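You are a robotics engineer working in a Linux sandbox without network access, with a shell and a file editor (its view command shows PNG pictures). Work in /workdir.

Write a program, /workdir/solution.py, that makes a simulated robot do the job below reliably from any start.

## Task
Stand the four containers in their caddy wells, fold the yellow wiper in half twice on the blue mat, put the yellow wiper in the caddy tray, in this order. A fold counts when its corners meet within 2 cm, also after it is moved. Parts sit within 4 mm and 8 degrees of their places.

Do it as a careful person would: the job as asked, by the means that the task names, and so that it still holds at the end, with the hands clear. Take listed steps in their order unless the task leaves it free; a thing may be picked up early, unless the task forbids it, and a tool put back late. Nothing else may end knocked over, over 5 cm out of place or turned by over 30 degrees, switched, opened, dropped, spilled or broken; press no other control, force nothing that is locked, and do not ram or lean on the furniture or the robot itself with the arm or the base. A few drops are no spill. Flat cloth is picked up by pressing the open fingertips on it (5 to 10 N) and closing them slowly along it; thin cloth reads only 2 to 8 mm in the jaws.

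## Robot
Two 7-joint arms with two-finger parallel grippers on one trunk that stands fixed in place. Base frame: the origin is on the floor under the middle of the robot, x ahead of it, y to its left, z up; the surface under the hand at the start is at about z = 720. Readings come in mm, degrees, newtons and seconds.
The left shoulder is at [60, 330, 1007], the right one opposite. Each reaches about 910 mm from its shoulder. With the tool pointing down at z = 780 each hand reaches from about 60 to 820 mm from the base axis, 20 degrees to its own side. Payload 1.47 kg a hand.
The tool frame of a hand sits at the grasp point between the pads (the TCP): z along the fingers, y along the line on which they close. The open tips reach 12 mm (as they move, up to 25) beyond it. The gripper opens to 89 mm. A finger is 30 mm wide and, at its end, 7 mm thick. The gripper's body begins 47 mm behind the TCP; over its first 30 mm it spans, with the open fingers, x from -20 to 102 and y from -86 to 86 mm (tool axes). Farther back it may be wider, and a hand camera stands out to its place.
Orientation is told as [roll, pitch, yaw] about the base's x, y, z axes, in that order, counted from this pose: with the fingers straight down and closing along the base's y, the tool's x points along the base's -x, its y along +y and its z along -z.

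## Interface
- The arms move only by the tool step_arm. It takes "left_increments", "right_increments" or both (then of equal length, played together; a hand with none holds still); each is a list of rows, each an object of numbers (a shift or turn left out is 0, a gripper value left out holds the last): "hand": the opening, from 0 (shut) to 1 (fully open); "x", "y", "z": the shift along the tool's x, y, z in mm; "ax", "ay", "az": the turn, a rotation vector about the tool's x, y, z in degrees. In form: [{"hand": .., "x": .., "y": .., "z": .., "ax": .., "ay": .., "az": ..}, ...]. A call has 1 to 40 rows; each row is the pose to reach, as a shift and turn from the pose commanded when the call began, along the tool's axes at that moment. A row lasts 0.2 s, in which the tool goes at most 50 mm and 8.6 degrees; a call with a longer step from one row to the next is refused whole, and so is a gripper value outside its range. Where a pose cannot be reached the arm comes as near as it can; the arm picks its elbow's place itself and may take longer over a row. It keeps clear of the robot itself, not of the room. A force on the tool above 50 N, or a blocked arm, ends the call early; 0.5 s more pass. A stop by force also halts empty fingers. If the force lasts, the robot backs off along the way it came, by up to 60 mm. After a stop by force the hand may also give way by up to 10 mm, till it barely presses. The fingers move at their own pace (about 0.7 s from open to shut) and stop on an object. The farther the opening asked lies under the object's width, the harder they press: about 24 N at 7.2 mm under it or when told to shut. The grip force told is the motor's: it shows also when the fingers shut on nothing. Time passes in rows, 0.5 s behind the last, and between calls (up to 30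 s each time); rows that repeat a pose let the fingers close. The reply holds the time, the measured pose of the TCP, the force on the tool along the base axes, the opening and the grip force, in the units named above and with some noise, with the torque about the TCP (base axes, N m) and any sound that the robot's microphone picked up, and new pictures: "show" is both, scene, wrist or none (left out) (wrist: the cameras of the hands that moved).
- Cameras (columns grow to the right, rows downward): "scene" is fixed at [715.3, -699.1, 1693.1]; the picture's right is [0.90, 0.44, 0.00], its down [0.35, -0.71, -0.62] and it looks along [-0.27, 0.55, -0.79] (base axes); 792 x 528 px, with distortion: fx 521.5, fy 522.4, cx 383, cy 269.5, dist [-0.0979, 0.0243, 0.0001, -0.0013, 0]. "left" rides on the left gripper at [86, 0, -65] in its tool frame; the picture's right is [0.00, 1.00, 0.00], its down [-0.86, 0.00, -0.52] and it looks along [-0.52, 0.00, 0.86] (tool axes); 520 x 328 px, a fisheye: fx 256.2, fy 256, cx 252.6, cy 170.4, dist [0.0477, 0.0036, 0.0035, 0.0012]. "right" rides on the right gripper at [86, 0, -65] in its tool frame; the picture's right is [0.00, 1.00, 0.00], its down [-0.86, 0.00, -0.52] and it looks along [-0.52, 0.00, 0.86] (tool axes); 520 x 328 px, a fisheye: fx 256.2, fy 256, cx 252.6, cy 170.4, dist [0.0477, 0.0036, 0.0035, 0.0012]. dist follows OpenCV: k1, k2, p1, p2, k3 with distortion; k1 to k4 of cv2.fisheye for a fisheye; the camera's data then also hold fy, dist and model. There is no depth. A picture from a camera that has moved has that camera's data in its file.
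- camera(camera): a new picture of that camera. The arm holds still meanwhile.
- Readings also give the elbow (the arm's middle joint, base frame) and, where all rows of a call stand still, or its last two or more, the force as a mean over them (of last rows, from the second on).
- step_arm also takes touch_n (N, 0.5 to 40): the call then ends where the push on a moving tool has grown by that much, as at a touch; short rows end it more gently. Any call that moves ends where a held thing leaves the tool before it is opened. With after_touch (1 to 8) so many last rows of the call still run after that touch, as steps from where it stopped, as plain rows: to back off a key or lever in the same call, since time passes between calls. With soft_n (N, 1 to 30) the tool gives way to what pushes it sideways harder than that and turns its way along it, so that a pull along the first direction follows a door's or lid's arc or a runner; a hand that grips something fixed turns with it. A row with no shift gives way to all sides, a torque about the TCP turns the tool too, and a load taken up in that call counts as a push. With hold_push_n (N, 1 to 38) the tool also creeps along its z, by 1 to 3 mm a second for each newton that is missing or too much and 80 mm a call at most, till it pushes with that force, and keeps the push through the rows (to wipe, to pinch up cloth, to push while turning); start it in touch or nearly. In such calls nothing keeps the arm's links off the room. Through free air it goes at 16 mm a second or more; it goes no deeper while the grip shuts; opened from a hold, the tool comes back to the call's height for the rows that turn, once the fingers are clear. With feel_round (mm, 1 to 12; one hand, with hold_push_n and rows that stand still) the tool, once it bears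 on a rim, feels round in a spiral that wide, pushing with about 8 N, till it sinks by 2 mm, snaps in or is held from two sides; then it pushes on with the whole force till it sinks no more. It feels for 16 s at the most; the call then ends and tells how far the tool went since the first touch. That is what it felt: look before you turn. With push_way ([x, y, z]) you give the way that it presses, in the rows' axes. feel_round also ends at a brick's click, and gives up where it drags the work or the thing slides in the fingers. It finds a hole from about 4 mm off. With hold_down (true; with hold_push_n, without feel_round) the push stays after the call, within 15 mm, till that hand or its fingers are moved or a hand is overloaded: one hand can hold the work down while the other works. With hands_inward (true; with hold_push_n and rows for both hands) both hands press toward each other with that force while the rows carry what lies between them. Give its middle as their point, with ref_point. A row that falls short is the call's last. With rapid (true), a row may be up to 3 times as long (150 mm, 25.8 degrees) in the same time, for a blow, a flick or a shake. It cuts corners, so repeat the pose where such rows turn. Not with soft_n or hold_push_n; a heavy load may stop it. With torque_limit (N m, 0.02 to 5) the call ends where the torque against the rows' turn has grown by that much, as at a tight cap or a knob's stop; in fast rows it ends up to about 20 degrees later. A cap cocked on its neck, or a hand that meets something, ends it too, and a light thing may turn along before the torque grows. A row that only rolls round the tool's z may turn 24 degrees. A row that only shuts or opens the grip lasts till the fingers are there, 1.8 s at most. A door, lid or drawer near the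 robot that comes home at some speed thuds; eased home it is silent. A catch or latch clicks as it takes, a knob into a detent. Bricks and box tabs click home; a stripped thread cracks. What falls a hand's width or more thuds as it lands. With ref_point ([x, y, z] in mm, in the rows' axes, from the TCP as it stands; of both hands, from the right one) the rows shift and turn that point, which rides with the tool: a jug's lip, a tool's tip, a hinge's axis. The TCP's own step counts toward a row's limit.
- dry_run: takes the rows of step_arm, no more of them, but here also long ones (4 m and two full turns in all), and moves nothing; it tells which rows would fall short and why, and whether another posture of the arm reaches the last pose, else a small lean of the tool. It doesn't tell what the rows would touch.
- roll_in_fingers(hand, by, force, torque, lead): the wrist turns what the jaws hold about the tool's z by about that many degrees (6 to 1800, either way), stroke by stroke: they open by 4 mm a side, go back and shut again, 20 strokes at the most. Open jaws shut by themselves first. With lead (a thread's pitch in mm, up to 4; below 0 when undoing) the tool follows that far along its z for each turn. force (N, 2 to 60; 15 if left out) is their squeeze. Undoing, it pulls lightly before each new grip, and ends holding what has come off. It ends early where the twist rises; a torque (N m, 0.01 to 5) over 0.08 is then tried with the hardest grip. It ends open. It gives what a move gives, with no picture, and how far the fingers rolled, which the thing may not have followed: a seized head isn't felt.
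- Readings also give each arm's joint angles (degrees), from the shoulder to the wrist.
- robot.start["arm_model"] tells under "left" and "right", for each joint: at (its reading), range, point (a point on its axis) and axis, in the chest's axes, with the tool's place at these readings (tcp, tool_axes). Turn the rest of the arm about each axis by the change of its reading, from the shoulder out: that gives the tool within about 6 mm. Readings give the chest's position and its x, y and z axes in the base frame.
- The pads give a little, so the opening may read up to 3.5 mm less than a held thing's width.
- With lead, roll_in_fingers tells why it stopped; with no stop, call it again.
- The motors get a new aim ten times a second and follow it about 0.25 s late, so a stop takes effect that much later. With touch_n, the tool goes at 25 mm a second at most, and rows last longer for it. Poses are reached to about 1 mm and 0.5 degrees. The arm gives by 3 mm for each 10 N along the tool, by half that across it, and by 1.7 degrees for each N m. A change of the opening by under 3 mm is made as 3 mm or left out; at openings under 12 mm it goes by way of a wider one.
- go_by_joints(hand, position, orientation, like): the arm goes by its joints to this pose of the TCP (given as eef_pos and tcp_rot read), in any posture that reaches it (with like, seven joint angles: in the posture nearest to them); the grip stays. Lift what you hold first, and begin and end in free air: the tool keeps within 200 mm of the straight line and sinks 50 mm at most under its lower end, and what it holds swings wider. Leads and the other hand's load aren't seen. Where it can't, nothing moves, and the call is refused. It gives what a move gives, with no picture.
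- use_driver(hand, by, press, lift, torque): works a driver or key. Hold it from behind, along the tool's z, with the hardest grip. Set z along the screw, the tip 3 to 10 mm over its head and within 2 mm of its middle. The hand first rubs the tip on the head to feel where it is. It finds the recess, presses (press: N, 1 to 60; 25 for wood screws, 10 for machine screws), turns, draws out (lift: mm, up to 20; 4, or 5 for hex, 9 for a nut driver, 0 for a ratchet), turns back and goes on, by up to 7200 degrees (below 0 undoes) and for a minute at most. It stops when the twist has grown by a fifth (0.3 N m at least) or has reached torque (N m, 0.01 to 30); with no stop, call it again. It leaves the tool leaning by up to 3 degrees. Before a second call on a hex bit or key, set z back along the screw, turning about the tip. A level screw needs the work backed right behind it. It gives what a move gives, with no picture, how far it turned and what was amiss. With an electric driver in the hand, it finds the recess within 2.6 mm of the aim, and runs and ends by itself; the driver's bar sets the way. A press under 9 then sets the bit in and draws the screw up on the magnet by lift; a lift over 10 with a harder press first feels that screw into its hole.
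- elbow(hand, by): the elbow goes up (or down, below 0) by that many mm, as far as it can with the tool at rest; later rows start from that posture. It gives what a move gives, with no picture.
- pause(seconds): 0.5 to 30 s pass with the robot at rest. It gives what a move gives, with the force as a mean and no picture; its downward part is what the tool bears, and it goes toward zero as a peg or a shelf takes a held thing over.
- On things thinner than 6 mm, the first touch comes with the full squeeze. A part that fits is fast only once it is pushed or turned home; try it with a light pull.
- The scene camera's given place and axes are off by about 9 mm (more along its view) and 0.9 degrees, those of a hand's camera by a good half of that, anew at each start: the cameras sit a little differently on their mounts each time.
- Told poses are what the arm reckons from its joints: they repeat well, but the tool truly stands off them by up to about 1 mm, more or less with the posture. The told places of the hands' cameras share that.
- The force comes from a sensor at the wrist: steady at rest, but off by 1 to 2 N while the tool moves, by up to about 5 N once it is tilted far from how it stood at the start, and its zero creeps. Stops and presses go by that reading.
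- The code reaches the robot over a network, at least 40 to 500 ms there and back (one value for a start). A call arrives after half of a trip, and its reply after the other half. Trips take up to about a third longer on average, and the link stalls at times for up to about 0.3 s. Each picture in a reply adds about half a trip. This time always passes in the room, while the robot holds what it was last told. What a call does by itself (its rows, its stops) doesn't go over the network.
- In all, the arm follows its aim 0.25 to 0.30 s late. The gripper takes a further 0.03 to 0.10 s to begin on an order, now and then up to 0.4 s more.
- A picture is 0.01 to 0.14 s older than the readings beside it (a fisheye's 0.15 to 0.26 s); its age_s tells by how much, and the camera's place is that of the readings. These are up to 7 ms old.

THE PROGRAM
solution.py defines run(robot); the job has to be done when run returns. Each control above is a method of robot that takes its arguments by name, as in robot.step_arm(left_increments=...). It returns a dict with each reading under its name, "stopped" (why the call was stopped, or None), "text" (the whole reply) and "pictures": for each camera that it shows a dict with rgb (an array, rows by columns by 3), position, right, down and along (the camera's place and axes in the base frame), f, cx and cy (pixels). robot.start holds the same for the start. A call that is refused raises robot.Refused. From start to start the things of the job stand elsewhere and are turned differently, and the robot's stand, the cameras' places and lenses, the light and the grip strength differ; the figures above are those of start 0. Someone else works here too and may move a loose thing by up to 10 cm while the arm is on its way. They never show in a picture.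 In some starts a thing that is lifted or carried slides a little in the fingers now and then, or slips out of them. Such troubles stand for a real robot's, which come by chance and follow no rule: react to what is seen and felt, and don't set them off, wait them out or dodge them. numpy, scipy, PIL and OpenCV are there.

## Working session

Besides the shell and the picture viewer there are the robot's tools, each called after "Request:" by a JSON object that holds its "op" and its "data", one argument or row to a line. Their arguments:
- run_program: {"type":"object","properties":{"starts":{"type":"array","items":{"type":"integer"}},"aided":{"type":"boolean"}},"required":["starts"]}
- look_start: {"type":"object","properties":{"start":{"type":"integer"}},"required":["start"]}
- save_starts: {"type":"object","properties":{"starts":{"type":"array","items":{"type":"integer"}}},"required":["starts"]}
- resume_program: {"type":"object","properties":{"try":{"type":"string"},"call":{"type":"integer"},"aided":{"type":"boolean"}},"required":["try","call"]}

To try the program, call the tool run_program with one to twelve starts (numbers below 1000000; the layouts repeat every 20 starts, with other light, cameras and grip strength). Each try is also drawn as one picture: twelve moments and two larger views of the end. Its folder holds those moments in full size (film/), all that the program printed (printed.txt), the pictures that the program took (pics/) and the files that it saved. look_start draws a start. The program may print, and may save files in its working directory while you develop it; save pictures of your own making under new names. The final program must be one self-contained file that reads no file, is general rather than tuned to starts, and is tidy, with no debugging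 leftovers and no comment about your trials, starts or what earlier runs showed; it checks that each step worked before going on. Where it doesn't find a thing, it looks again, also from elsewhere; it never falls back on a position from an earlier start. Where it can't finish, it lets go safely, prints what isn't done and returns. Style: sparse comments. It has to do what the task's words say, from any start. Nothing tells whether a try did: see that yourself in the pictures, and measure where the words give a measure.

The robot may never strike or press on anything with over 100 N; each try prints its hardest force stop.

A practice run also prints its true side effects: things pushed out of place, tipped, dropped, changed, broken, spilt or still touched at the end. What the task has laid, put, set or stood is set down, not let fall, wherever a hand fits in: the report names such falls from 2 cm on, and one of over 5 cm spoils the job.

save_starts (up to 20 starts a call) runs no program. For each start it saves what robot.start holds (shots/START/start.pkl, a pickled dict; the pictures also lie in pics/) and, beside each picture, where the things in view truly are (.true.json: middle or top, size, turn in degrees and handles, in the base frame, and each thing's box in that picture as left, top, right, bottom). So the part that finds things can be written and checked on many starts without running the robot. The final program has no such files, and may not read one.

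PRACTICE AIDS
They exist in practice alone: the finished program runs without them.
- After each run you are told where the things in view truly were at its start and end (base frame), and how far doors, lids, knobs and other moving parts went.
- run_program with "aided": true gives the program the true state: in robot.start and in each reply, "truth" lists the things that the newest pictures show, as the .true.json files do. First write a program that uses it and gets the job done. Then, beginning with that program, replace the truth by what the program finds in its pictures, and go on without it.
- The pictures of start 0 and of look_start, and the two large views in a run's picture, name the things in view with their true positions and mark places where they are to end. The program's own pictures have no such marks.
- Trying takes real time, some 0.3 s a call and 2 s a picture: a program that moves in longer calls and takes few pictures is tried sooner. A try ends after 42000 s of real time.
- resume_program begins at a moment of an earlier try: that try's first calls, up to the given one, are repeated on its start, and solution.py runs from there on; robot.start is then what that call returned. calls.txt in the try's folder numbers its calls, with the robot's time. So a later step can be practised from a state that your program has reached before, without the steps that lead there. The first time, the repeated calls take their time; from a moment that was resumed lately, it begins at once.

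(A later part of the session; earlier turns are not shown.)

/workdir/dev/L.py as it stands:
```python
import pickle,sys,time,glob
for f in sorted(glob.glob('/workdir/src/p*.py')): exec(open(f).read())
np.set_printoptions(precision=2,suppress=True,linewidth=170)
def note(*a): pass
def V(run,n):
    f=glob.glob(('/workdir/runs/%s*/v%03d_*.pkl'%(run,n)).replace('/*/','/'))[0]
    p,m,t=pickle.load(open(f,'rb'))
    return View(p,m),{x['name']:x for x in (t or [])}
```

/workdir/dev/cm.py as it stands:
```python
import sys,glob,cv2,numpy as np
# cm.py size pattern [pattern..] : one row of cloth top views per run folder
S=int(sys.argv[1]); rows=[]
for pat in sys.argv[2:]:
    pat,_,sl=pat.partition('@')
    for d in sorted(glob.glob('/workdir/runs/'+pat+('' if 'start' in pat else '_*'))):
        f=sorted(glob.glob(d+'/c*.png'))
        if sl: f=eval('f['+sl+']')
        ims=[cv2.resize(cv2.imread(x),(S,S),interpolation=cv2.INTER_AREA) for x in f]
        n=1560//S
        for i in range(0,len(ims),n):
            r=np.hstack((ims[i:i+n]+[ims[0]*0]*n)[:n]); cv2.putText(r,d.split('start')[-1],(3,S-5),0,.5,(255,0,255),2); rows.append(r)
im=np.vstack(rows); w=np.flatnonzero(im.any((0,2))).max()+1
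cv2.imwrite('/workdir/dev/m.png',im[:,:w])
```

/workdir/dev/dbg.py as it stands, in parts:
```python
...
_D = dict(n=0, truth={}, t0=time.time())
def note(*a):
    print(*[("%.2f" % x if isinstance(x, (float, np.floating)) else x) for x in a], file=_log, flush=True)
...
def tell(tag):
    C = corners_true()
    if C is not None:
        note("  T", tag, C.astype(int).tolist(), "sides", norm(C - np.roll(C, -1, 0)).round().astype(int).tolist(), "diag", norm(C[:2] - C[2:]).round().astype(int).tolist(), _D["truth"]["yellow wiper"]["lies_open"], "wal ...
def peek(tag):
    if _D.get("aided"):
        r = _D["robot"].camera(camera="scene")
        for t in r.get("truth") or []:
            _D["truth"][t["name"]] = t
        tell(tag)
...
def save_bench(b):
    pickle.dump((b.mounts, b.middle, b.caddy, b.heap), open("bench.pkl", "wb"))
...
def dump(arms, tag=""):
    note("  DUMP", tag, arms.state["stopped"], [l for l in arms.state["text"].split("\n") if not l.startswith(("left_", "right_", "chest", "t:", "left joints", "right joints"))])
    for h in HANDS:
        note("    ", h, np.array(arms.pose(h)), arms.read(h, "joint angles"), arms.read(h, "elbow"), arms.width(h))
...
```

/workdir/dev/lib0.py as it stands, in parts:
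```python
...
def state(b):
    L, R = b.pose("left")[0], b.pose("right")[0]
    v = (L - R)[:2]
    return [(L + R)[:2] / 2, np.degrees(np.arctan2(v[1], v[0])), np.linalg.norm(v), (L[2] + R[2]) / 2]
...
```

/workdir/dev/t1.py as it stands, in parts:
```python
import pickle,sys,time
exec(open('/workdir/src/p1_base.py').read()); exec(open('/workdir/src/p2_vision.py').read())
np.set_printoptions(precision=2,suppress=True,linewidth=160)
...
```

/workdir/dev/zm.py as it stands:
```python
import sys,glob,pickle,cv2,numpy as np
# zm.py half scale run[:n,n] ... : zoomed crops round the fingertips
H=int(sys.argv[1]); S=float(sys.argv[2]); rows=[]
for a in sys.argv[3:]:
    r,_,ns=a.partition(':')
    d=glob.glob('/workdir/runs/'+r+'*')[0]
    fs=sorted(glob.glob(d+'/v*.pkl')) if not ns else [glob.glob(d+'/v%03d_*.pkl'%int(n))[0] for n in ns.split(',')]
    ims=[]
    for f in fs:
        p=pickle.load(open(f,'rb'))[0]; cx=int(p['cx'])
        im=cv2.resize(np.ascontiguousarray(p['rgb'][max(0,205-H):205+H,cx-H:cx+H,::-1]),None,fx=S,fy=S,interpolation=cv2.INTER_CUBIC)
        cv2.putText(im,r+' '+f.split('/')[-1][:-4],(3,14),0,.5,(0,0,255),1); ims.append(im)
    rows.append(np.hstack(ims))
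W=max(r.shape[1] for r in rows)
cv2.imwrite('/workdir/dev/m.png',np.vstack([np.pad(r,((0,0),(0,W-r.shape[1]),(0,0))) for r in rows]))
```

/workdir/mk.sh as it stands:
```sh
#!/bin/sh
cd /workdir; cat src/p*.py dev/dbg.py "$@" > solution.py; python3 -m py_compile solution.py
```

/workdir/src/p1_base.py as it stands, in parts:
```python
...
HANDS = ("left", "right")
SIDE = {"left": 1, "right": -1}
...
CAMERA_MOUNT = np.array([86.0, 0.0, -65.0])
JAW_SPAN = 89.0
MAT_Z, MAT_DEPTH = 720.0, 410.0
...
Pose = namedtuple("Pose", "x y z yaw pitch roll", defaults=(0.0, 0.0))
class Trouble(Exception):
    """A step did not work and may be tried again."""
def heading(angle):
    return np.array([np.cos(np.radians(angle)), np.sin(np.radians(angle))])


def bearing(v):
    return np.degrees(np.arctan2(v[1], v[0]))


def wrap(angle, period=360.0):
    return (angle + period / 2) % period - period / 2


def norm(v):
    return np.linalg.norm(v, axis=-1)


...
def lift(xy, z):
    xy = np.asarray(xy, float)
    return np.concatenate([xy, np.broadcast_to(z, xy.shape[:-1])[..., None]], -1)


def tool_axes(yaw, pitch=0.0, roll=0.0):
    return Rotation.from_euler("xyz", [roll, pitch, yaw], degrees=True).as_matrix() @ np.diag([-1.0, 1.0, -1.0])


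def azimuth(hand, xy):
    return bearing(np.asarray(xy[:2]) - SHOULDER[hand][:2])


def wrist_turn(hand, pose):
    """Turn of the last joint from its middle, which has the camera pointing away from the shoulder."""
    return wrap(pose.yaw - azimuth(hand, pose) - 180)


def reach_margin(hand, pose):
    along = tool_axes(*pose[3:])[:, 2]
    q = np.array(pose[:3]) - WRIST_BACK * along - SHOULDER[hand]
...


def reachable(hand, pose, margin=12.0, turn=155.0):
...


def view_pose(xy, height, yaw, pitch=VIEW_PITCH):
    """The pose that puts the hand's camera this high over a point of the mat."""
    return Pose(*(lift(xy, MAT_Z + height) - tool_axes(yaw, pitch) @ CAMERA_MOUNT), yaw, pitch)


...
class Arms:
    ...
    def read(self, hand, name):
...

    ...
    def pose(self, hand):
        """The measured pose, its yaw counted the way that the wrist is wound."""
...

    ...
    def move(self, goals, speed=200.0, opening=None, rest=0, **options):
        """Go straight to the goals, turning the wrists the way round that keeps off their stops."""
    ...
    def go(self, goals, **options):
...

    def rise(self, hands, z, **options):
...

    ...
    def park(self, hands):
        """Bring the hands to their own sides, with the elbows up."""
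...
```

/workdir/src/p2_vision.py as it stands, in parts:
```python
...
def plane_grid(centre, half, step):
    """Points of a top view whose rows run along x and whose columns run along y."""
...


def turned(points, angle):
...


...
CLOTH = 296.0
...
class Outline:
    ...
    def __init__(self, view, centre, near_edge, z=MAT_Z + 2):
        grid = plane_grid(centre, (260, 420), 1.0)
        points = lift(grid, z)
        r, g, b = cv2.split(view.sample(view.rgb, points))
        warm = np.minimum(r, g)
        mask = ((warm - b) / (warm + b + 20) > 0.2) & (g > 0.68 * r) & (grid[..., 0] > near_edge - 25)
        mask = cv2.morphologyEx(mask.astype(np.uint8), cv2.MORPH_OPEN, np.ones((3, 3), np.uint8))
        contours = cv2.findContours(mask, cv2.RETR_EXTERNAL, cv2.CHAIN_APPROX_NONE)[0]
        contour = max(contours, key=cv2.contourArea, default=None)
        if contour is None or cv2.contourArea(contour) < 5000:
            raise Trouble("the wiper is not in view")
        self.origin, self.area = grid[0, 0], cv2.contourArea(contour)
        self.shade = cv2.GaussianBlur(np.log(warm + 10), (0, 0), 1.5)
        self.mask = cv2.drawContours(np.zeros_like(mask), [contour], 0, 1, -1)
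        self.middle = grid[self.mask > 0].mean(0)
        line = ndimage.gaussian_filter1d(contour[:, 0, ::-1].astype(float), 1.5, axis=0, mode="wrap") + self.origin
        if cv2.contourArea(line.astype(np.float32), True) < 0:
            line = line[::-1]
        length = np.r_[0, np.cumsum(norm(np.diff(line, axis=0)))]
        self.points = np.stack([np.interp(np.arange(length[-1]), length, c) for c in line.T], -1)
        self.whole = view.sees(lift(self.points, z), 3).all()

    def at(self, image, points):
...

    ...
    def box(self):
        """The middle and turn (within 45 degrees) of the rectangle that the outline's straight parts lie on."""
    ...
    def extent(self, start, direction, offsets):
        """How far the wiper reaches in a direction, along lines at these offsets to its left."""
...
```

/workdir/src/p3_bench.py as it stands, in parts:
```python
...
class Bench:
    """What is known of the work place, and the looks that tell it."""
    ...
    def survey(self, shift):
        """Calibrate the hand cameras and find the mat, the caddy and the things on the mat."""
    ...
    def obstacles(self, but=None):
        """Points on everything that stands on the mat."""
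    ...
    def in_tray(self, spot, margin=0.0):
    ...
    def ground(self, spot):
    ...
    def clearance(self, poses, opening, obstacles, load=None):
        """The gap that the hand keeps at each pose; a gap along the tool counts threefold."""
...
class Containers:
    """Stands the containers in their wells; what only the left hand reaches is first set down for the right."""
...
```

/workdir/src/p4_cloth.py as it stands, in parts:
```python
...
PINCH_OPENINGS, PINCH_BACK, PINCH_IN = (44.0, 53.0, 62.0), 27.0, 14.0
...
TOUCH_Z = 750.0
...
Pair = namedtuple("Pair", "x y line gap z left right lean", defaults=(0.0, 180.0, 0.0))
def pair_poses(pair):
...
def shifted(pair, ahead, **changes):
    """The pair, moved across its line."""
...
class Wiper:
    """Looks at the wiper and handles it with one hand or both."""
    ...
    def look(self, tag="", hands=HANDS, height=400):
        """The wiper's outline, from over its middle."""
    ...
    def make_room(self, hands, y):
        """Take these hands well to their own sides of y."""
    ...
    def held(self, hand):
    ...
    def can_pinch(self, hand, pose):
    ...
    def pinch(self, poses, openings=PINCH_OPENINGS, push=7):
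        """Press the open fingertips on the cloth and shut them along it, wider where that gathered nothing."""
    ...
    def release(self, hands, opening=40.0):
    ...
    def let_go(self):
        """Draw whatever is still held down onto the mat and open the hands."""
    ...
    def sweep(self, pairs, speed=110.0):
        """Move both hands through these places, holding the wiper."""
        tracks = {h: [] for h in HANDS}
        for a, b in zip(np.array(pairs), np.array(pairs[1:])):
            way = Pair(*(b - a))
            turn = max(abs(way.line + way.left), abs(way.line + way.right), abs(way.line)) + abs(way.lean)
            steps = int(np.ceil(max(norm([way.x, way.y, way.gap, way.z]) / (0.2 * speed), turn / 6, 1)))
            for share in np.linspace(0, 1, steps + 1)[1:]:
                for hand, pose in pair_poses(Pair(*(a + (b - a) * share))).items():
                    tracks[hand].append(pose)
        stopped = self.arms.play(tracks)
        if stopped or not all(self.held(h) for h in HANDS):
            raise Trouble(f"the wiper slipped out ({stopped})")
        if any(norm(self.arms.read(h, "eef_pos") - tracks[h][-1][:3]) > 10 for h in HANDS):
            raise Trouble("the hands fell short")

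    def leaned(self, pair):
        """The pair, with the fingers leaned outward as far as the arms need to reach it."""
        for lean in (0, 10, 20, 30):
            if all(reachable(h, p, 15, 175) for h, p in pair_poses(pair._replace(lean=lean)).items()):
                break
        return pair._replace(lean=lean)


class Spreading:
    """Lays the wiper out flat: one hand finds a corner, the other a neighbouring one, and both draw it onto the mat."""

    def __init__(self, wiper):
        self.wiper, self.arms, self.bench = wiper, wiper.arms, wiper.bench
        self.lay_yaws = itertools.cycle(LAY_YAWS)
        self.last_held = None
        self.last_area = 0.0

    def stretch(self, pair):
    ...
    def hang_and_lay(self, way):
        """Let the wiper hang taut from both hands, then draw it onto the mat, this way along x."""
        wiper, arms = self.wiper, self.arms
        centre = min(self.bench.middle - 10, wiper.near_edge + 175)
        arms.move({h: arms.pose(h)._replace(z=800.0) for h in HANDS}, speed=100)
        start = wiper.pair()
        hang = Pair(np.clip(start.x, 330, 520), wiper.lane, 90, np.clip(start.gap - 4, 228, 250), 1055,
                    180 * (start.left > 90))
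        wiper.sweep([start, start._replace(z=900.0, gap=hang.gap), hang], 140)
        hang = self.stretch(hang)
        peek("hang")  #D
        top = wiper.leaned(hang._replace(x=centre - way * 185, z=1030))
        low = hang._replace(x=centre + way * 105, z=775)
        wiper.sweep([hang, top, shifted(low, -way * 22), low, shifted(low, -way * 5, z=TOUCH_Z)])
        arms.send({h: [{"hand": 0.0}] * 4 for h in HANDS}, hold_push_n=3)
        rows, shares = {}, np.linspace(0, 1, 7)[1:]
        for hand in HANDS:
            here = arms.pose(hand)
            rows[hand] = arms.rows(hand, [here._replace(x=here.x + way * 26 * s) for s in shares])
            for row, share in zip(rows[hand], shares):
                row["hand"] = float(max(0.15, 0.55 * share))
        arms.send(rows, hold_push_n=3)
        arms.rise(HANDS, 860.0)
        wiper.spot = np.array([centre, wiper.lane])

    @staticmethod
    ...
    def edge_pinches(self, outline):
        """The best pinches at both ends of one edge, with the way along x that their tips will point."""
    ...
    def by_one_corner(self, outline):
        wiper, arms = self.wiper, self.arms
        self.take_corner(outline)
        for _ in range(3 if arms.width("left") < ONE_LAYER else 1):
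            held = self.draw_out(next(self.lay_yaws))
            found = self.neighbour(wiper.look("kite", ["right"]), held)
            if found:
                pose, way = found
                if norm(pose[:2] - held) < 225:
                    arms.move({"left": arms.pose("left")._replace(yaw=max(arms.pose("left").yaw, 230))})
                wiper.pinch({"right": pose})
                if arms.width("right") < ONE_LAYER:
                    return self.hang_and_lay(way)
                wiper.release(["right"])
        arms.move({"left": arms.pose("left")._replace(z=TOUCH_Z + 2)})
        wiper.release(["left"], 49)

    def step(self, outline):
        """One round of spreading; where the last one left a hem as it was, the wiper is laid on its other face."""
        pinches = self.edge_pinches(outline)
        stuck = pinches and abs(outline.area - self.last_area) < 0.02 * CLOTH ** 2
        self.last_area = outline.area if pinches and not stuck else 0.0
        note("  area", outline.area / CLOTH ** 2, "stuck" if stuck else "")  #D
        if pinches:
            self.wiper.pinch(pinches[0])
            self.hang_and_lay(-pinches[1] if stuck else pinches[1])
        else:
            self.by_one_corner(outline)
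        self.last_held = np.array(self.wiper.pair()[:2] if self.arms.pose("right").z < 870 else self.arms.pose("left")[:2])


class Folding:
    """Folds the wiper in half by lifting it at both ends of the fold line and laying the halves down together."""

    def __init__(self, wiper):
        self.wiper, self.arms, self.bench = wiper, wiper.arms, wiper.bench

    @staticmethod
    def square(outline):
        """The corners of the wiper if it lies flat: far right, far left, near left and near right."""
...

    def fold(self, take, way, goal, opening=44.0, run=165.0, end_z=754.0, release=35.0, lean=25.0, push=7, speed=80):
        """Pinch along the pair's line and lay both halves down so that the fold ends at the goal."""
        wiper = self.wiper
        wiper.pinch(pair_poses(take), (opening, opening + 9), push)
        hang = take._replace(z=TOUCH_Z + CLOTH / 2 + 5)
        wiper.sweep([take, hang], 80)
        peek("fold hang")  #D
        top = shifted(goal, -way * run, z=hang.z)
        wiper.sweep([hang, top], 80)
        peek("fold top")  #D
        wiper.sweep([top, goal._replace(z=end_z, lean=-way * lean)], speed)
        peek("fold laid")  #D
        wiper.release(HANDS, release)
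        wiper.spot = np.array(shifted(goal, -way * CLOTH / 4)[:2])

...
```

Request:
{"op": "resume_program", "data": {
  "try": "034_start4",
  "call": 214,
  "aided": true
}}

```text
start 4: the program ran to its end; ended at 432 s after 16 calls; force stops 0; side effects: wk wiper is still touched; picture: runs/042_start4/film.png
truly, at the start (base frame, mm): rinse bottle middle [343.0, 574.0, 790.0], turned -36.0 degrees; swab canister middle [376.0, 434.0, 773.0], turned 156.0 degrees; duster can middle [426.0, 246.0, 782.0], turned -12.0 degrees; lens fluid vial middle [636.0, 189.0, 764.0], turned 6.0 degrees; yellow wiper middle [407.0, 59.0, 734.0], its own corners [[439.0, 111.0, 721.0], [511.0, 81.0, 739.0], [327.0, -43.0, 721.0], [357.0, 141.0, 721.0]], 33% lying open; blue mat top [480.0, 70.0, 720.0], turned -90.0 degrees; caddy tray top [420.0, -240.0, 724.0], turned -90.0 degrees; wipe-down caddy middle [456.0, -240.0, 737.0], turned -90.0 degrees; laser line leaflet middle [791.0, 50.0, 853.0], turned 90.0 degrees
truly, at the end (base frame, mm): rinse bottle middle [561.0, -158.0, 794.0], turned -37.0 degrees; swab canister middle [560.0, -335.0, 777.0], turned 156.0 degrees; duster can middle [561.0, -276.0, 786.0], turned -11.0 degrees; lens fluid vial middle [560.0, -220.0, 768.0], turned 7.0 degrees; yellow wiper middle [462.0, 143.0, 835.0], its own corners [[531.0, 161.0, 772.0], [520.0, 162.0, 768.0], [526.0, 182.0, 765.0], [522.0, 186.0, 777.0]], 7% lying open; blue mat top [480.0, 70.0, 720.0], turned -90.0 degrees; caddy tray top [420.0, -240.0, 724.0], turned -90.0 degrees; laser line leaflet middle [791.0, 50.0, 853.0], turned 90.0 degrees; wipe-down caddy middle [456.0, -240.0, 737.0], turned -90.0 degrees
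```

```bash
cd /workdir; grep -hv "^  T" runs/04[0-2]_start4/log.txt; python3 dev/zm.py 80 2.2 040 041 042
```

```text
case (52, 8, 12, 9)
pinch [(8.7, 748.7, array([-0.2,  0.9,  7.5])), (4.1, 746.6, array([1.2, 0.3, 7.5]))]
R1 [[-7.0, 14.0], [-7.0, 14.0], [4.0, -22.0], [1.0, -25.0]]
R2 [[72.0, -16.0, 744.0], [64.0, -9.0, 741.0], [70.0, 15.0, 741.0], [78.0, 16.0, 762.0]] [4.9, 4.1] [459.4 141.8  22.1 122.  902.6 180.1 360.5   0. ]
case (70, 8, 12, 9)
pinch [(4.1, 747.3, array([-1.2,  0. ,  7.1])), (3.5, 746.6, array([-0.2,  0.3,  9.3]))]
R1 [[2.0, 31.0], [1.0, 28.0], [6.0, -33.0], [3.0, -34.0]]
R2 [[76.0, -13.0, 761.0], [65.0, -1.0, 757.0], [32.0, 11.0, 734.0], [63.0, 18.0, 764.0]] [3.5, 3.5] [459.6 141.1  22.3 122.  902.7 180.  359.9   0. ]
case (86, 8, 12, 9)
pinch [(7.2, 747.8, array([-1.8,  0.5,  9.5])), (8.1, 747.2, array([ 1. , -0.3,  8.9]))]
R1 [[2.0, 40.0], [3.0, 40.0], [9.0, -47.0], [6.0, -47.0]]
R2 [[73.0, -5.0, 772.0], [64.0, -2.0, 768.0], [77.0, 15.0, 766.0], [75.0, 20.0, 778.0]] [6.7, 7.2] [459.8 141.5  22.1 121.8 903.1 180.2 360.3   0. ]
```

View /workdir/dev/m.png

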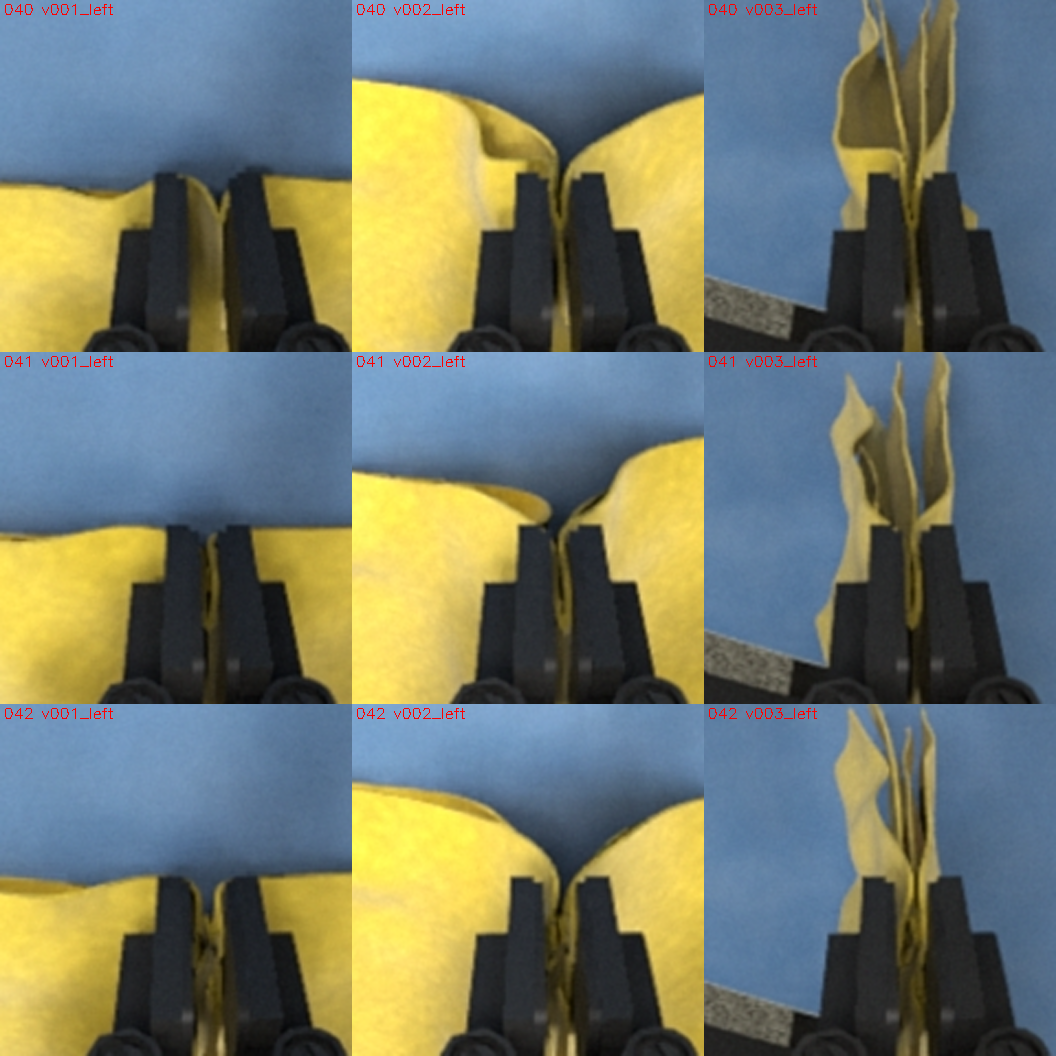

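```bash
cd /workdir; python3 - <<'E'
exec(open('/workdir/dev/L.py').read())
def margin(pairs):
    return min(reach_margin(h,p) for q in pairs for h,p in pair_poses(q).items()), [int(wrist_turn(h,p)) for q in pairs for h,p in pair_poses(q).items()]
for mx in (430,530,630):
  ne=mx-205
  for way in (1,-1):
    for line in (0,10,20,30):
        ext=148*np.cos(np.radians(line))+74*np.sin(np.radians(line))
        best=None
        for y in range(40,320,10):
            c=Pair(max(420,ne+ext+12),y,line,268,903,180,180)
            g=shifted(c,way*62,z=754,lean=-way*25); t=shifted(c,way*(62-165))
            m=margin([t,g])
            if best is None or m[0]>best[0][0]: best=(m,y,c.x)
        print(mx,way,line,round(best[0][0]),best[0][1],best[1],round(best[2]))
E
```

```text
430 1 0 101 [12, -67, 28, -59] 120 420
430 1 10 109 [16, -59, 33, -48] 150 420
430 1 20 115 [22, -50, 38, -37] 170 420
430 1 30 121 [27, -40, 44, -25] 190 420
430 -1 0 99 [35, -53, 20, -64] 80 420
430 -1 10 110 [41, -41, 26, -55] 100 420
430 -1 20 123 [45, -29, 31, -45] 130 420
430 -1 30 140 [50, -17, 37, -35] 150 420
530 1 0 60 [8, -63, 24, -54] 140 485
530 1 10 54 [13, -53, 28, -42] 170 496
530 1 20 54 [17, -44, 32, -32] 210 501
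530 1 30 56 [23, -34, 38, -20] 230 502
530 -1 0 56 [30, -48, 16, -59] 100 485
530 -1 10 59 [35, -36, 21, -49] 130 496
530 -1 20 65 [40, -24, 26, -39] 160 501
530 -1 30 76 [44, -13, 32, -29] 190 502
630 1 0 -12 [4, -57, 18, -48] 170 585
630 1 10 -21 [9, -48, 23, -37] 210 596
630 1 20 -27 [14, -38, 27, -27] 250 601
630 1 30 -30 [20, -29, 33, -16] 280 602
630 -1 0 -18 [24, -42, 11, -53] 130 585
630 -1 10 -19 [29, -30, 17, -43] 160 596
630 -1 20 -16 [34, -20, 22, -33] 200 601
630 -1 30 -9 [38, -10, 27, -24] 240 602
```

```bash
cd /workdir; python3 - <<'E'
s=open('src/p1_base.py').read()
s=s.replace('''def view_pose(''','''def within_reach(hand, pose):
    """The pose, tilted outward about the fingertips as far as the arm needs to reach it."""
    axes = tool_axes(*pose[3:])
    tips, hinge = pose[:3] + FINGERTIP * axes[:, 2], lift(heading(azimuth(hand, pose) - 90), 0)
    for tilt in np.arange(0, 36, 1.0):
        leaned = Rotation.from_rotvec(tilt * hinge, degrees=True).as_matrix() @ axes
        roll, pitch, yaw = Rotation.from_matrix(leaned * [-1, 1, -1]).as_euler("xyz", degrees=True)
        found = Pose(*(tips - FINGERTIP * leaned[:, 2]), pose.yaw + wrap(yaw - pose.yaw), pitch, roll)
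        if reach_margin(hand, found) > 15:
            break
    return found


def view_pose(''',1)
s=s.replace("JAW_SPAN = 89.0","JAW_SPAN, FINGERTIP = 89.0, 24.0")
open('src/p1_base.py','w').write(s)
s=open('src/p4_cloth.py').read()
s=s.replace("tracks[hand].append(pose)","tracks[hand].append(within_reach(hand, pose))")
i=s.index('    def leaned(self'); j=s.index('class Spreading')
s=s[:i].rstrip()+"\n\n\n"+s[j:]
s=s.replace("top = wiper.leaned(hang._replace(x=centre - way * 185, z=1030))","top = hang._replace(x=centre - way * 185, z=1030)")
i=s.index('    def fold(self, take, way')
s=s[:i]+'''    def fold(self, take, way, goal, opening, end_z=754.0, release=35.0, lean=25.0, push=8, speed=80, extra=28):
        """Pinch along the pair's line and lay both halves down so that the hands end at the goal."""
        wiper = self.wiper
        wiper.pinch(pair_poses(take), (opening,), push)
        drop = (CLOTH - opening) / 2 + 10
        hang = take._replace(z=TOUCH_Z + drop + 15)
        top = shifted(goal, -way * (drop + extra), z=hang.z)
        wiper.sweep([take, hang], 80)
        peek("fold hang")  #D
        wiper.sweep([hang, top], 80)
        peek("fold top")  #D
        wiper.sweep([top, goal._replace(z=end_z, lean=-way * lean)], speed)
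        peek("fold laid")  #D
        wiper.release(HANDS, release)
        wiper.spot = np.array(shifted(goal, -way * CLOTH / 5)[:2])

    def first(self, tips, opening=44.0, **options):
        left, right = (tips[1] + tips[2]) / 2, (tips[0] + tips[3]) / 2
        take = Pair(*(left + right) / 2, bearing(left - right), norm(left - right) - 2 * PINCH_IN, TOUCH_Z, 180, 180)
        centre = take._replace(x=max(420, self.wiper.near_edge + 176), y=self.wiper.lane, line=20)
        self.fold(take, 1, shifted(centre, 62), opening, **options)

    def strip(self, outline):
        """The middle, direction, length and width of the folded wiper."""
        middle, turn = outline.box()
        reach = np.array([np.median(outline.extent(middle, turn + a, np.linspace(-50, 50, 11))) for a in (0, 90, 180, 270)])
        middle = middle + turned((reach[:2] - reach[2:]) / 2, turn)
        note("  strip", middle, turn, reach[:2] + reach[2:])  #D
        return middle, turn, reach[:2] + reach[2:]

    def second(self, outline, inset=14.0, gap=122.0, opening=84.0, **options):
        middle, turn, size = self.strip(outline)
        middle = middle + (size[1] / 2 - inset - gap / 2) * heading(turn + 90)
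        take = Pair(*middle, turn + 90, gap, TOUCH_Z, 180, 0)
        self.fold(take, -1, take._replace(x=max(self.wiper.near_edge + 85, 360), y=self.wiper.lane, line=90), opening, **options)

    def store(self, outline, inset=12.0, opening=44.0, along=0.0, lean=25.0, push=8, release=35):
        """Take the folded wiper by its fold and lay it into the tray."""
        wiper, arms, caddy = self.wiper, self.arms, self.bench.caddy
        middle, turn, size = self.strip(outline)
        take = Pose(*(middle + turned([inset - size[0] / 2, along], turn)), TOUCH_Z, turn + 270)
        wiper.make_room(["left"], take.y)
        wiper.pinch({"right": take}, (opening,), push)
        arms.move({"right": Pose(*(take[:2] + turned([60, 0], turn)), 915, take.yaw)}, speed=70)
        peek("store lifted")  #D
        for x, z, roll in ((80, 915, 0), (70, 885, 0), (-70, 758, lean)):
            arms.go({"right": Pose(*(caddy[:2] + turned([x, along], caddy[2])), z, caddy[2] + 270, 0, roll)}, speed=80)
            peek("store")  #D
        wiper.release(["right"], release)
        wiper.spot = caddy[:2].copy()
'''
open('src/p4_cloth.py','w').write(s)
s=open('dev/dbg.py').read()
s=s.replace('''note("  T", tag, C.astype(int).tolist(), "sides", norm(C - np.roll(C, -1, 0)).round().astype(int).tolist(), "diag", norm(C[:2] - C[2:]).round().astype(int).tolist(), _D["truth"]["yellow wiper"]["lies_open"], "wall %.0f" % (time.time() - _D["t0"]))''',
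'''note("  T", tag, str(C.astype(int).tolist()).replace(" ", ""), "d", str(np.r_[norm(C - np.roll(C, -1, 0)), norm(C[:2] - C[2:])].round().astype(int).tolist()).replace(" ", ""), _D["truth"]["yellow wiper"]["lies_open"])''')
open('dev/dbg.py','w').write(s)
E
sed -i 's/way=-1//; s/w.look("flat")), )/w.look("flat")))/; s/; pairs_true("[a-z]*")//' dev/m3.py; cat dev/m3.py; ./mk.sh dev/m3.py
python3 - <<'E'
exec(open('/workdir/dev/L.py').read())
print(tool_axes(270,0,25)[:,2], np.array(within_reach("left",Pose(742,-12,754,200))), np.array(within_reach("right",Pose(785,0,1030,270))),np.array(within_reach("right",Pose(485,0,930,270,0,20))))
E
```

```text
def run(robot):
    b = load_bench(robot, "/workdir/runs/022_start4/bench.pkl")
    w = Wiper(b); f = Folding(w); w.spot = np.array([440., 100.])
    try:
        f.first(f.square(w.look("flat")))
        o = w.look("once")
        f.second(o)
        o = w.look("twice")
        f.store(o)
        o = w.look("tray", ["right"])
    except Trouble as t:
        note("TROUBLE", t); dump(b.arms)
[ 0.42 -0.   -0.91] [737.54  -9.76 753.48 200.63   8.21   8.78] [ 774.41   -4.82 1026.99  272.77   11.59   26.77] [485.   0. 930. 270.   0.  20.]
```

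Request:
{"op": "resume_program", "data": {
  "try": "022_start4",
  "call": 198,
  "aided": true
}}

```text
start 4: the program ran to its end; ended at 473 s after 55 calls; force stops 0; side effects: none; picture: runs/043_start4/film.png
truly, at the start (base frame, mm): rinse bottle middle [343.0, 574.0, 790.0], turned -36.0 degrees; swab canister middle [376.0, 434.0, 773.0], turned 156.0 degrees; duster can middle [426.0, 246.0, 782.0], turned -12.0 degrees; lens fluid vial middle [636.0, 189.0, 764.0], turned 6.0 degrees; yellow wiper middle [407.0, 59.0, 734.0], its own corners [[439.0, 111.0, 721.0], [511.0, 81.0, 739.0], [327.0, -43.0, 721.0], [357.0, 141.0, 721.0]], 33% lying open; blue mat top [480.0, 70.0, 720.0], turned -90.0 degrees; caddy tray top [420.0, -240.0, 724.0], turned -90.0 degrees; wipe-down caddy middle [456.0, -240.0, 737.0], turned -90.0 degrees; laser line leaflet middle [791.0, 50.0, 853.0], turned 90.0 degrees
truly, at the end (base frame, mm): rinse bottle middle [561.0, -158.0, 794.0], turned -37.0 degrees; swab canister middle [560.0, -335.0, 777.0], turned 156.0 degrees; duster can middle [561.0, -276.0, 786.0], turned -11.0 degrees; lens fluid vial middle [560.0, -220.0, 768.0], turned 7.0 degrees; yellow wiper middle [409.0, -239.0, 732.0], its own corners [[473.0, -175.0, 725.0], [462.0, -167.0, 725.0], [475.0, -166.0, 725.0], [470.0, -170.0, 728.0]], 25% lying open; blue mat top [480.0, 70.0, 720.0], turned -90.0 degrees; caddy tray top [420.0, -240.0, 724.0], turned -90.0 degrees; wipe-down caddy middle [456.0, -240.0, 737.0], turned -90.0 degrees
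```

```bash
cd /workdir; cat runs/043_start4/log.txt; python3 dev/cm.py 390 043
```

```text
  T v1 flat [[588,-48,721],[291,-47,722],[291,250,721],[584,245,723]] d [297,297,293,293,421,414] 1.00
  square [[587.0, -47.0], [583.0, 244.0], [291.0, 248.0], [293.0, -45.0]] [290.8 292.  292.9 293.7] [417.5 409.4] 0.98
  pinch 44.00 {'left': (2.3, 23.5, 746.2), 'right': (2.3, 23.5, 746.2)}
  T fold hang [[443,-50,738],[440,-47,740],[435,250,740],[442,244,740]] d [5,297,9,294,300,291] 0.08
  T fold top [[279,134,740],[284,139,743],[558,252,743],[552,243,743]] d [8,296,11,294,303,287] 0.09
  T fold laid [[287,108,733],[286,127,731],[565,228,721],[560,219,721]] d [19,297,10,295,303,289] 0.50
  T v2 once [[286,109,732],[286,128,729],[565,228,721],[560,219,721]] d [19,296,10,295,304,289] 0.52
  strip [447.2 107.6] 20.20 [299.5 146. ]
  pinch 84.00 {'left': (5.2, 23.6, 747.6), 'right': (3.5, 23.6, 746.6)}
  T fold hang [[405,164,734],[409,180,751],[427,174,734],[430,169,734]] d [24,25,6,25,24,29] 0.08
  T fold top [[477,166,738],[485,181,753],[500,168,738],[500,163,736]] d [23,25,5,23,23,29] 0.08
  T fold laid [[488,165,721],[454,184,721],[490,173,721],[490,163,722]] d [39,38,10,3,8,42] 0.24
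  T v3 twice [[488,165,721],[455,184,721],[490,173,721],[490,163,722]] d [38,37,10,3,8,41] 0.26
  strip [415.1  99.8] 1.74 [149.5 156.5]
  pinch 44.00 {'right': (4.1, 7.4, 748.0)}
  T store lifted [[399,150,744],[384,149,759],[420,163,763],[414,161,765]] d [21,39,7,28,31,33] 0.08
  T store [[488,-188,748],[472,-188,763],[513,-174,767],[505,-176,769]] d [22,44,8,30,34,36] 0.09
  T store [[480,-185,725],[460,-194,734],[503,-175,739],[500,-176,741]] d [24,47,4,27,29,44] 0.09
  T store [[473,-175,725],[462,-167,725],[476,-166,726],[471,-170,729]] d [14,14,7,7,10,10] 0.24
  T v4 tray [[473,-175,725],[462,-167,725],[475,-166,725],[470,-170,728]] d [14,13,7,7,9,9] 0.25
```

View /workdir/dev/m.png

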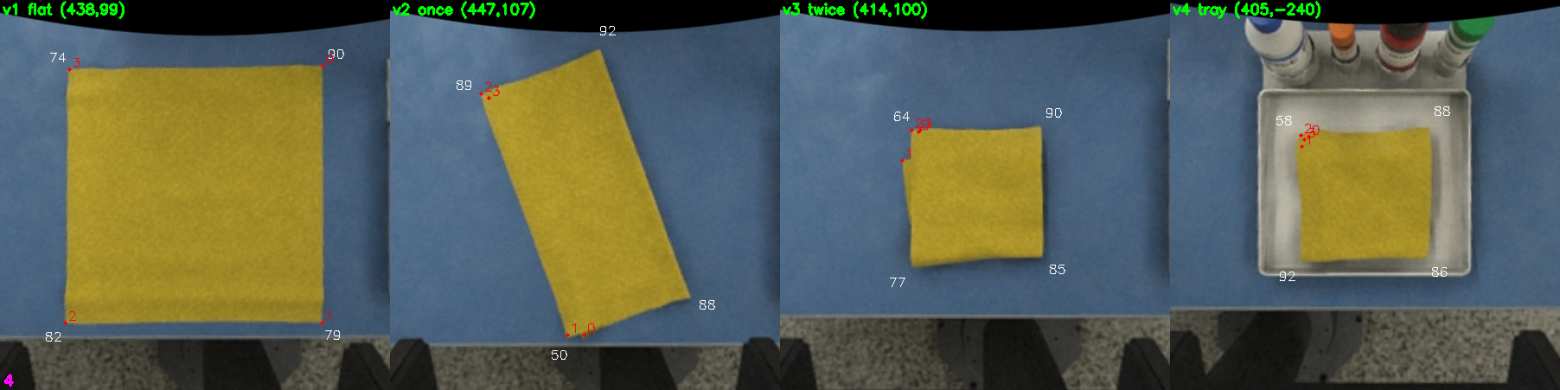

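```bash
cd /workdir; python3 - <<'E'
s=open('src/p4_cloth.py').read()
i=s.index('    def step(self, outline):'); j=s.index('class Folding:')
s=s[:i]+'''    def toss(self, outline):
        """Lift the wiper by the middle of its top layer, so that its folds fall open, and draw it onto the mat."""
        wiper, arms = self.wiper, self.arms
        spots = plane_grid(outline.middle, 150, 15.0).reshape(-1, 2)
        spots = spots[outline.at(outline.depth, spots) > 22]
        spots = spots[np.argsort(norm(spots - outline.middle))]
        options = ((hand, Pose(*spot, TOUCH_Z, yaw)) for spot in spots for hand in HANDS for yaw in (180, 270, 90))
        hand, pose = next((o for o in options if wiper.can_pinch(*o)), (None, None))
        if hand is None:
            raise Trouble("the wiper cannot be taken where it lies")
        wiper.make_room([h for h in HANDS if h != hand], pose.y)
        wiper.pinch({hand: pose})
        x, way = min(self.bench.middle - 10, 520), SIDE[hand]
        arms.move({hand: within_reach(hand, pose._replace(z=1100.0))}, speed=140)
        wiper.make_room([h for h in HANDS if h != hand], wiper.lane)
        for y, z in ((-100, 1100), (-100, 1020), (150, TOUCH_Z + 10)):
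            arms.go({hand: within_reach(hand, Pose(x, wiper.lane + 50 + way * y, z, pose.yaw))}, speed=150)
        wiper.release([hand], 49)
        wiper.spot = np.array([x, wiper.lane + 50])

    def step(self, outline):
        """One round of spreading; where the last one left a hem as it was, the wiper is laid on its other face."""
        pinches = self.edge_pinches(outline)
        same = abs(outline.area - self.last_area) < 0.02 * CLOTH ** 2
        self.stuck, self.last_area = self.stuck + 1 if same else 0, outline.area
        note("  area", outline.area / CLOTH ** 2, "stuck", self.stuck, "t", self.arms.state["t"])  #D
        if self.stuck >= 3 or self.bench.in_tray(outline.points, -10).any():
            self.toss(outline)
        elif pinches and self.stuck < 2:
            self.wiper.pinch(pinches[0])
            self.hang_and_lay(-pinches[1] if self.stuck else pinches[1])
        else:
            self.by_one_corner(outline)


'''+s[j:]
s=s.replace("        self.last_area = 0.0\n","        self.last_area, self.stuck = 0.0, 0\n")
s=s.replace("        wiper.spot = np.array([centre, wiper.lane])\n","        wiper.spot, self.last_held = np.array([centre, wiper.lane]), np.array(low[:2])\n")
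s=s.replace('''        wiper.release(["left"], 49)

    def toss''','''        wiper.release(["left"], 49)
        self.last_held = held

    def toss''')
i=s.index('    def store(self')
s=s[:i]+'''    def lay(self, outline, middle, turn, inset=12.0, opening=44.0, lean=25.0, push=8, release=35):
        """Lift the folded wiper by its fold, so that its layers hang straight, and lay it down at this place."""
        wiper, arms = self.wiper, self.arms
        start, heads, size = self.strip(outline)
        take = Pose(*(start + turned([inset - size[0] / 2, 0], heads)), TOUCH_Z, heads + 270)
        wiper.make_room(["left"], max(take.y, middle[1]))
        wiper.pinch({"right": take}, (opening,), push)
        arms.move({"right": Pose(*(take[:2] + 60 * heading(heads)), 915, take.yaw)}, speed=70)
        peek("lifted")  #D
        floor = self.bench.ground(middle)
        for x, z, roll in ((80, 915, 0), (70, floor + 161, 0), (-70, floor + 34, lean)):
            arms.go({"right": within_reach("right", Pose(*(middle + x * heading(turn)), z, turn + 270, 0, roll))}, speed=80)
            if not wiper.held("right"):
                raise Trouble("the wiper slipped out")
        wiper.release(["right"], release)
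        wiper.spot = np.array(middle)
'''
open('src/p4_cloth.py','w').write(s)
s=open('src/p2_vision.py').read()
s=s.replace("        self.middle = grid[self.mask > 0].mean(0)\n","        self.middle, self.depth = grid[self.mask > 0].mean(0), ndimage.distance_transform_edt(self.mask)\n")
open('src/p2_vision.py','w').write(s)
E
cat > dev/m2.py <<'E'
def closeups(w, f, o, tag, yaws=(270, 225, 180)):
    b, arms = w.bench, w.arms
    middle, turn, size = f.strip(o)
    stack = middle + turned(size / 2, turn)
    for yaw in yaws:
        pose = view_pose(stack + 100 * heading(turn + yaw + 180), 79, turn + yaw, -20)
        hands = [h for h in ("right", "left") if reachable(h, pose) and reachable(h, pose._replace(z=900))]
        if hands and b.clearance([pose], 89, b.obstacles())[0] > 4:
            h = hands[0]
            w.make_room([k for k in HANDS if k != h], pose.y)
            arms.rise([h], 900)
            arms.move({h: pose._replace(z=900)}, opening=89); arms.move({h: pose}, rest=2)
            b.look(h); note("  close", tag, yaw, "v%d" % _D["n"])
            arms.rise([h], 900)
def run(robot):
    bench = Bench(robot)
    bench.survey(0)
    Containers(bench).run()
    save_bench(bench)
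    robot.pause(seconds=0.5)
    note("CLOTH", len(bench.seated), bench.arms.state["t"], bench.middle, bench.caddy)
    w = Wiper(bench); s = Spreading(w); f = Folding(w)
    for k in range(9):
        try:
            o = w.look("r%d" % k)
            tips = f.square(o)
            if tips is None:
                s.step(o)
                continue
            note("FLAT", k)
            f.first(tips)
            f.second(w.look("once"))
            o = w.look("twice"); closeups(w, f, o, "twice")
            f.lay(o, np.array([max(w.near_edge + 130, 400), w.lane]), 0)
            o = w.look("relaid"); closeups(w, f, o, "relaid")
            f.lay(o, bench.caddy[:2], bench.caddy[2])
            o = w.look("tray", ["right"]); closeups(w, f, o, "tray", (270,))
            break
        except Trouble as t:
            note("TROUBLE", str(t)[:160], [np.array(bench.arms.pose(h)) for h in HANDS]); dump(bench.arms)
            w.let_go()
    bench.arms.park(HANDS)
E
./mk.sh dev/m2.py
```

```text
(no output)
```

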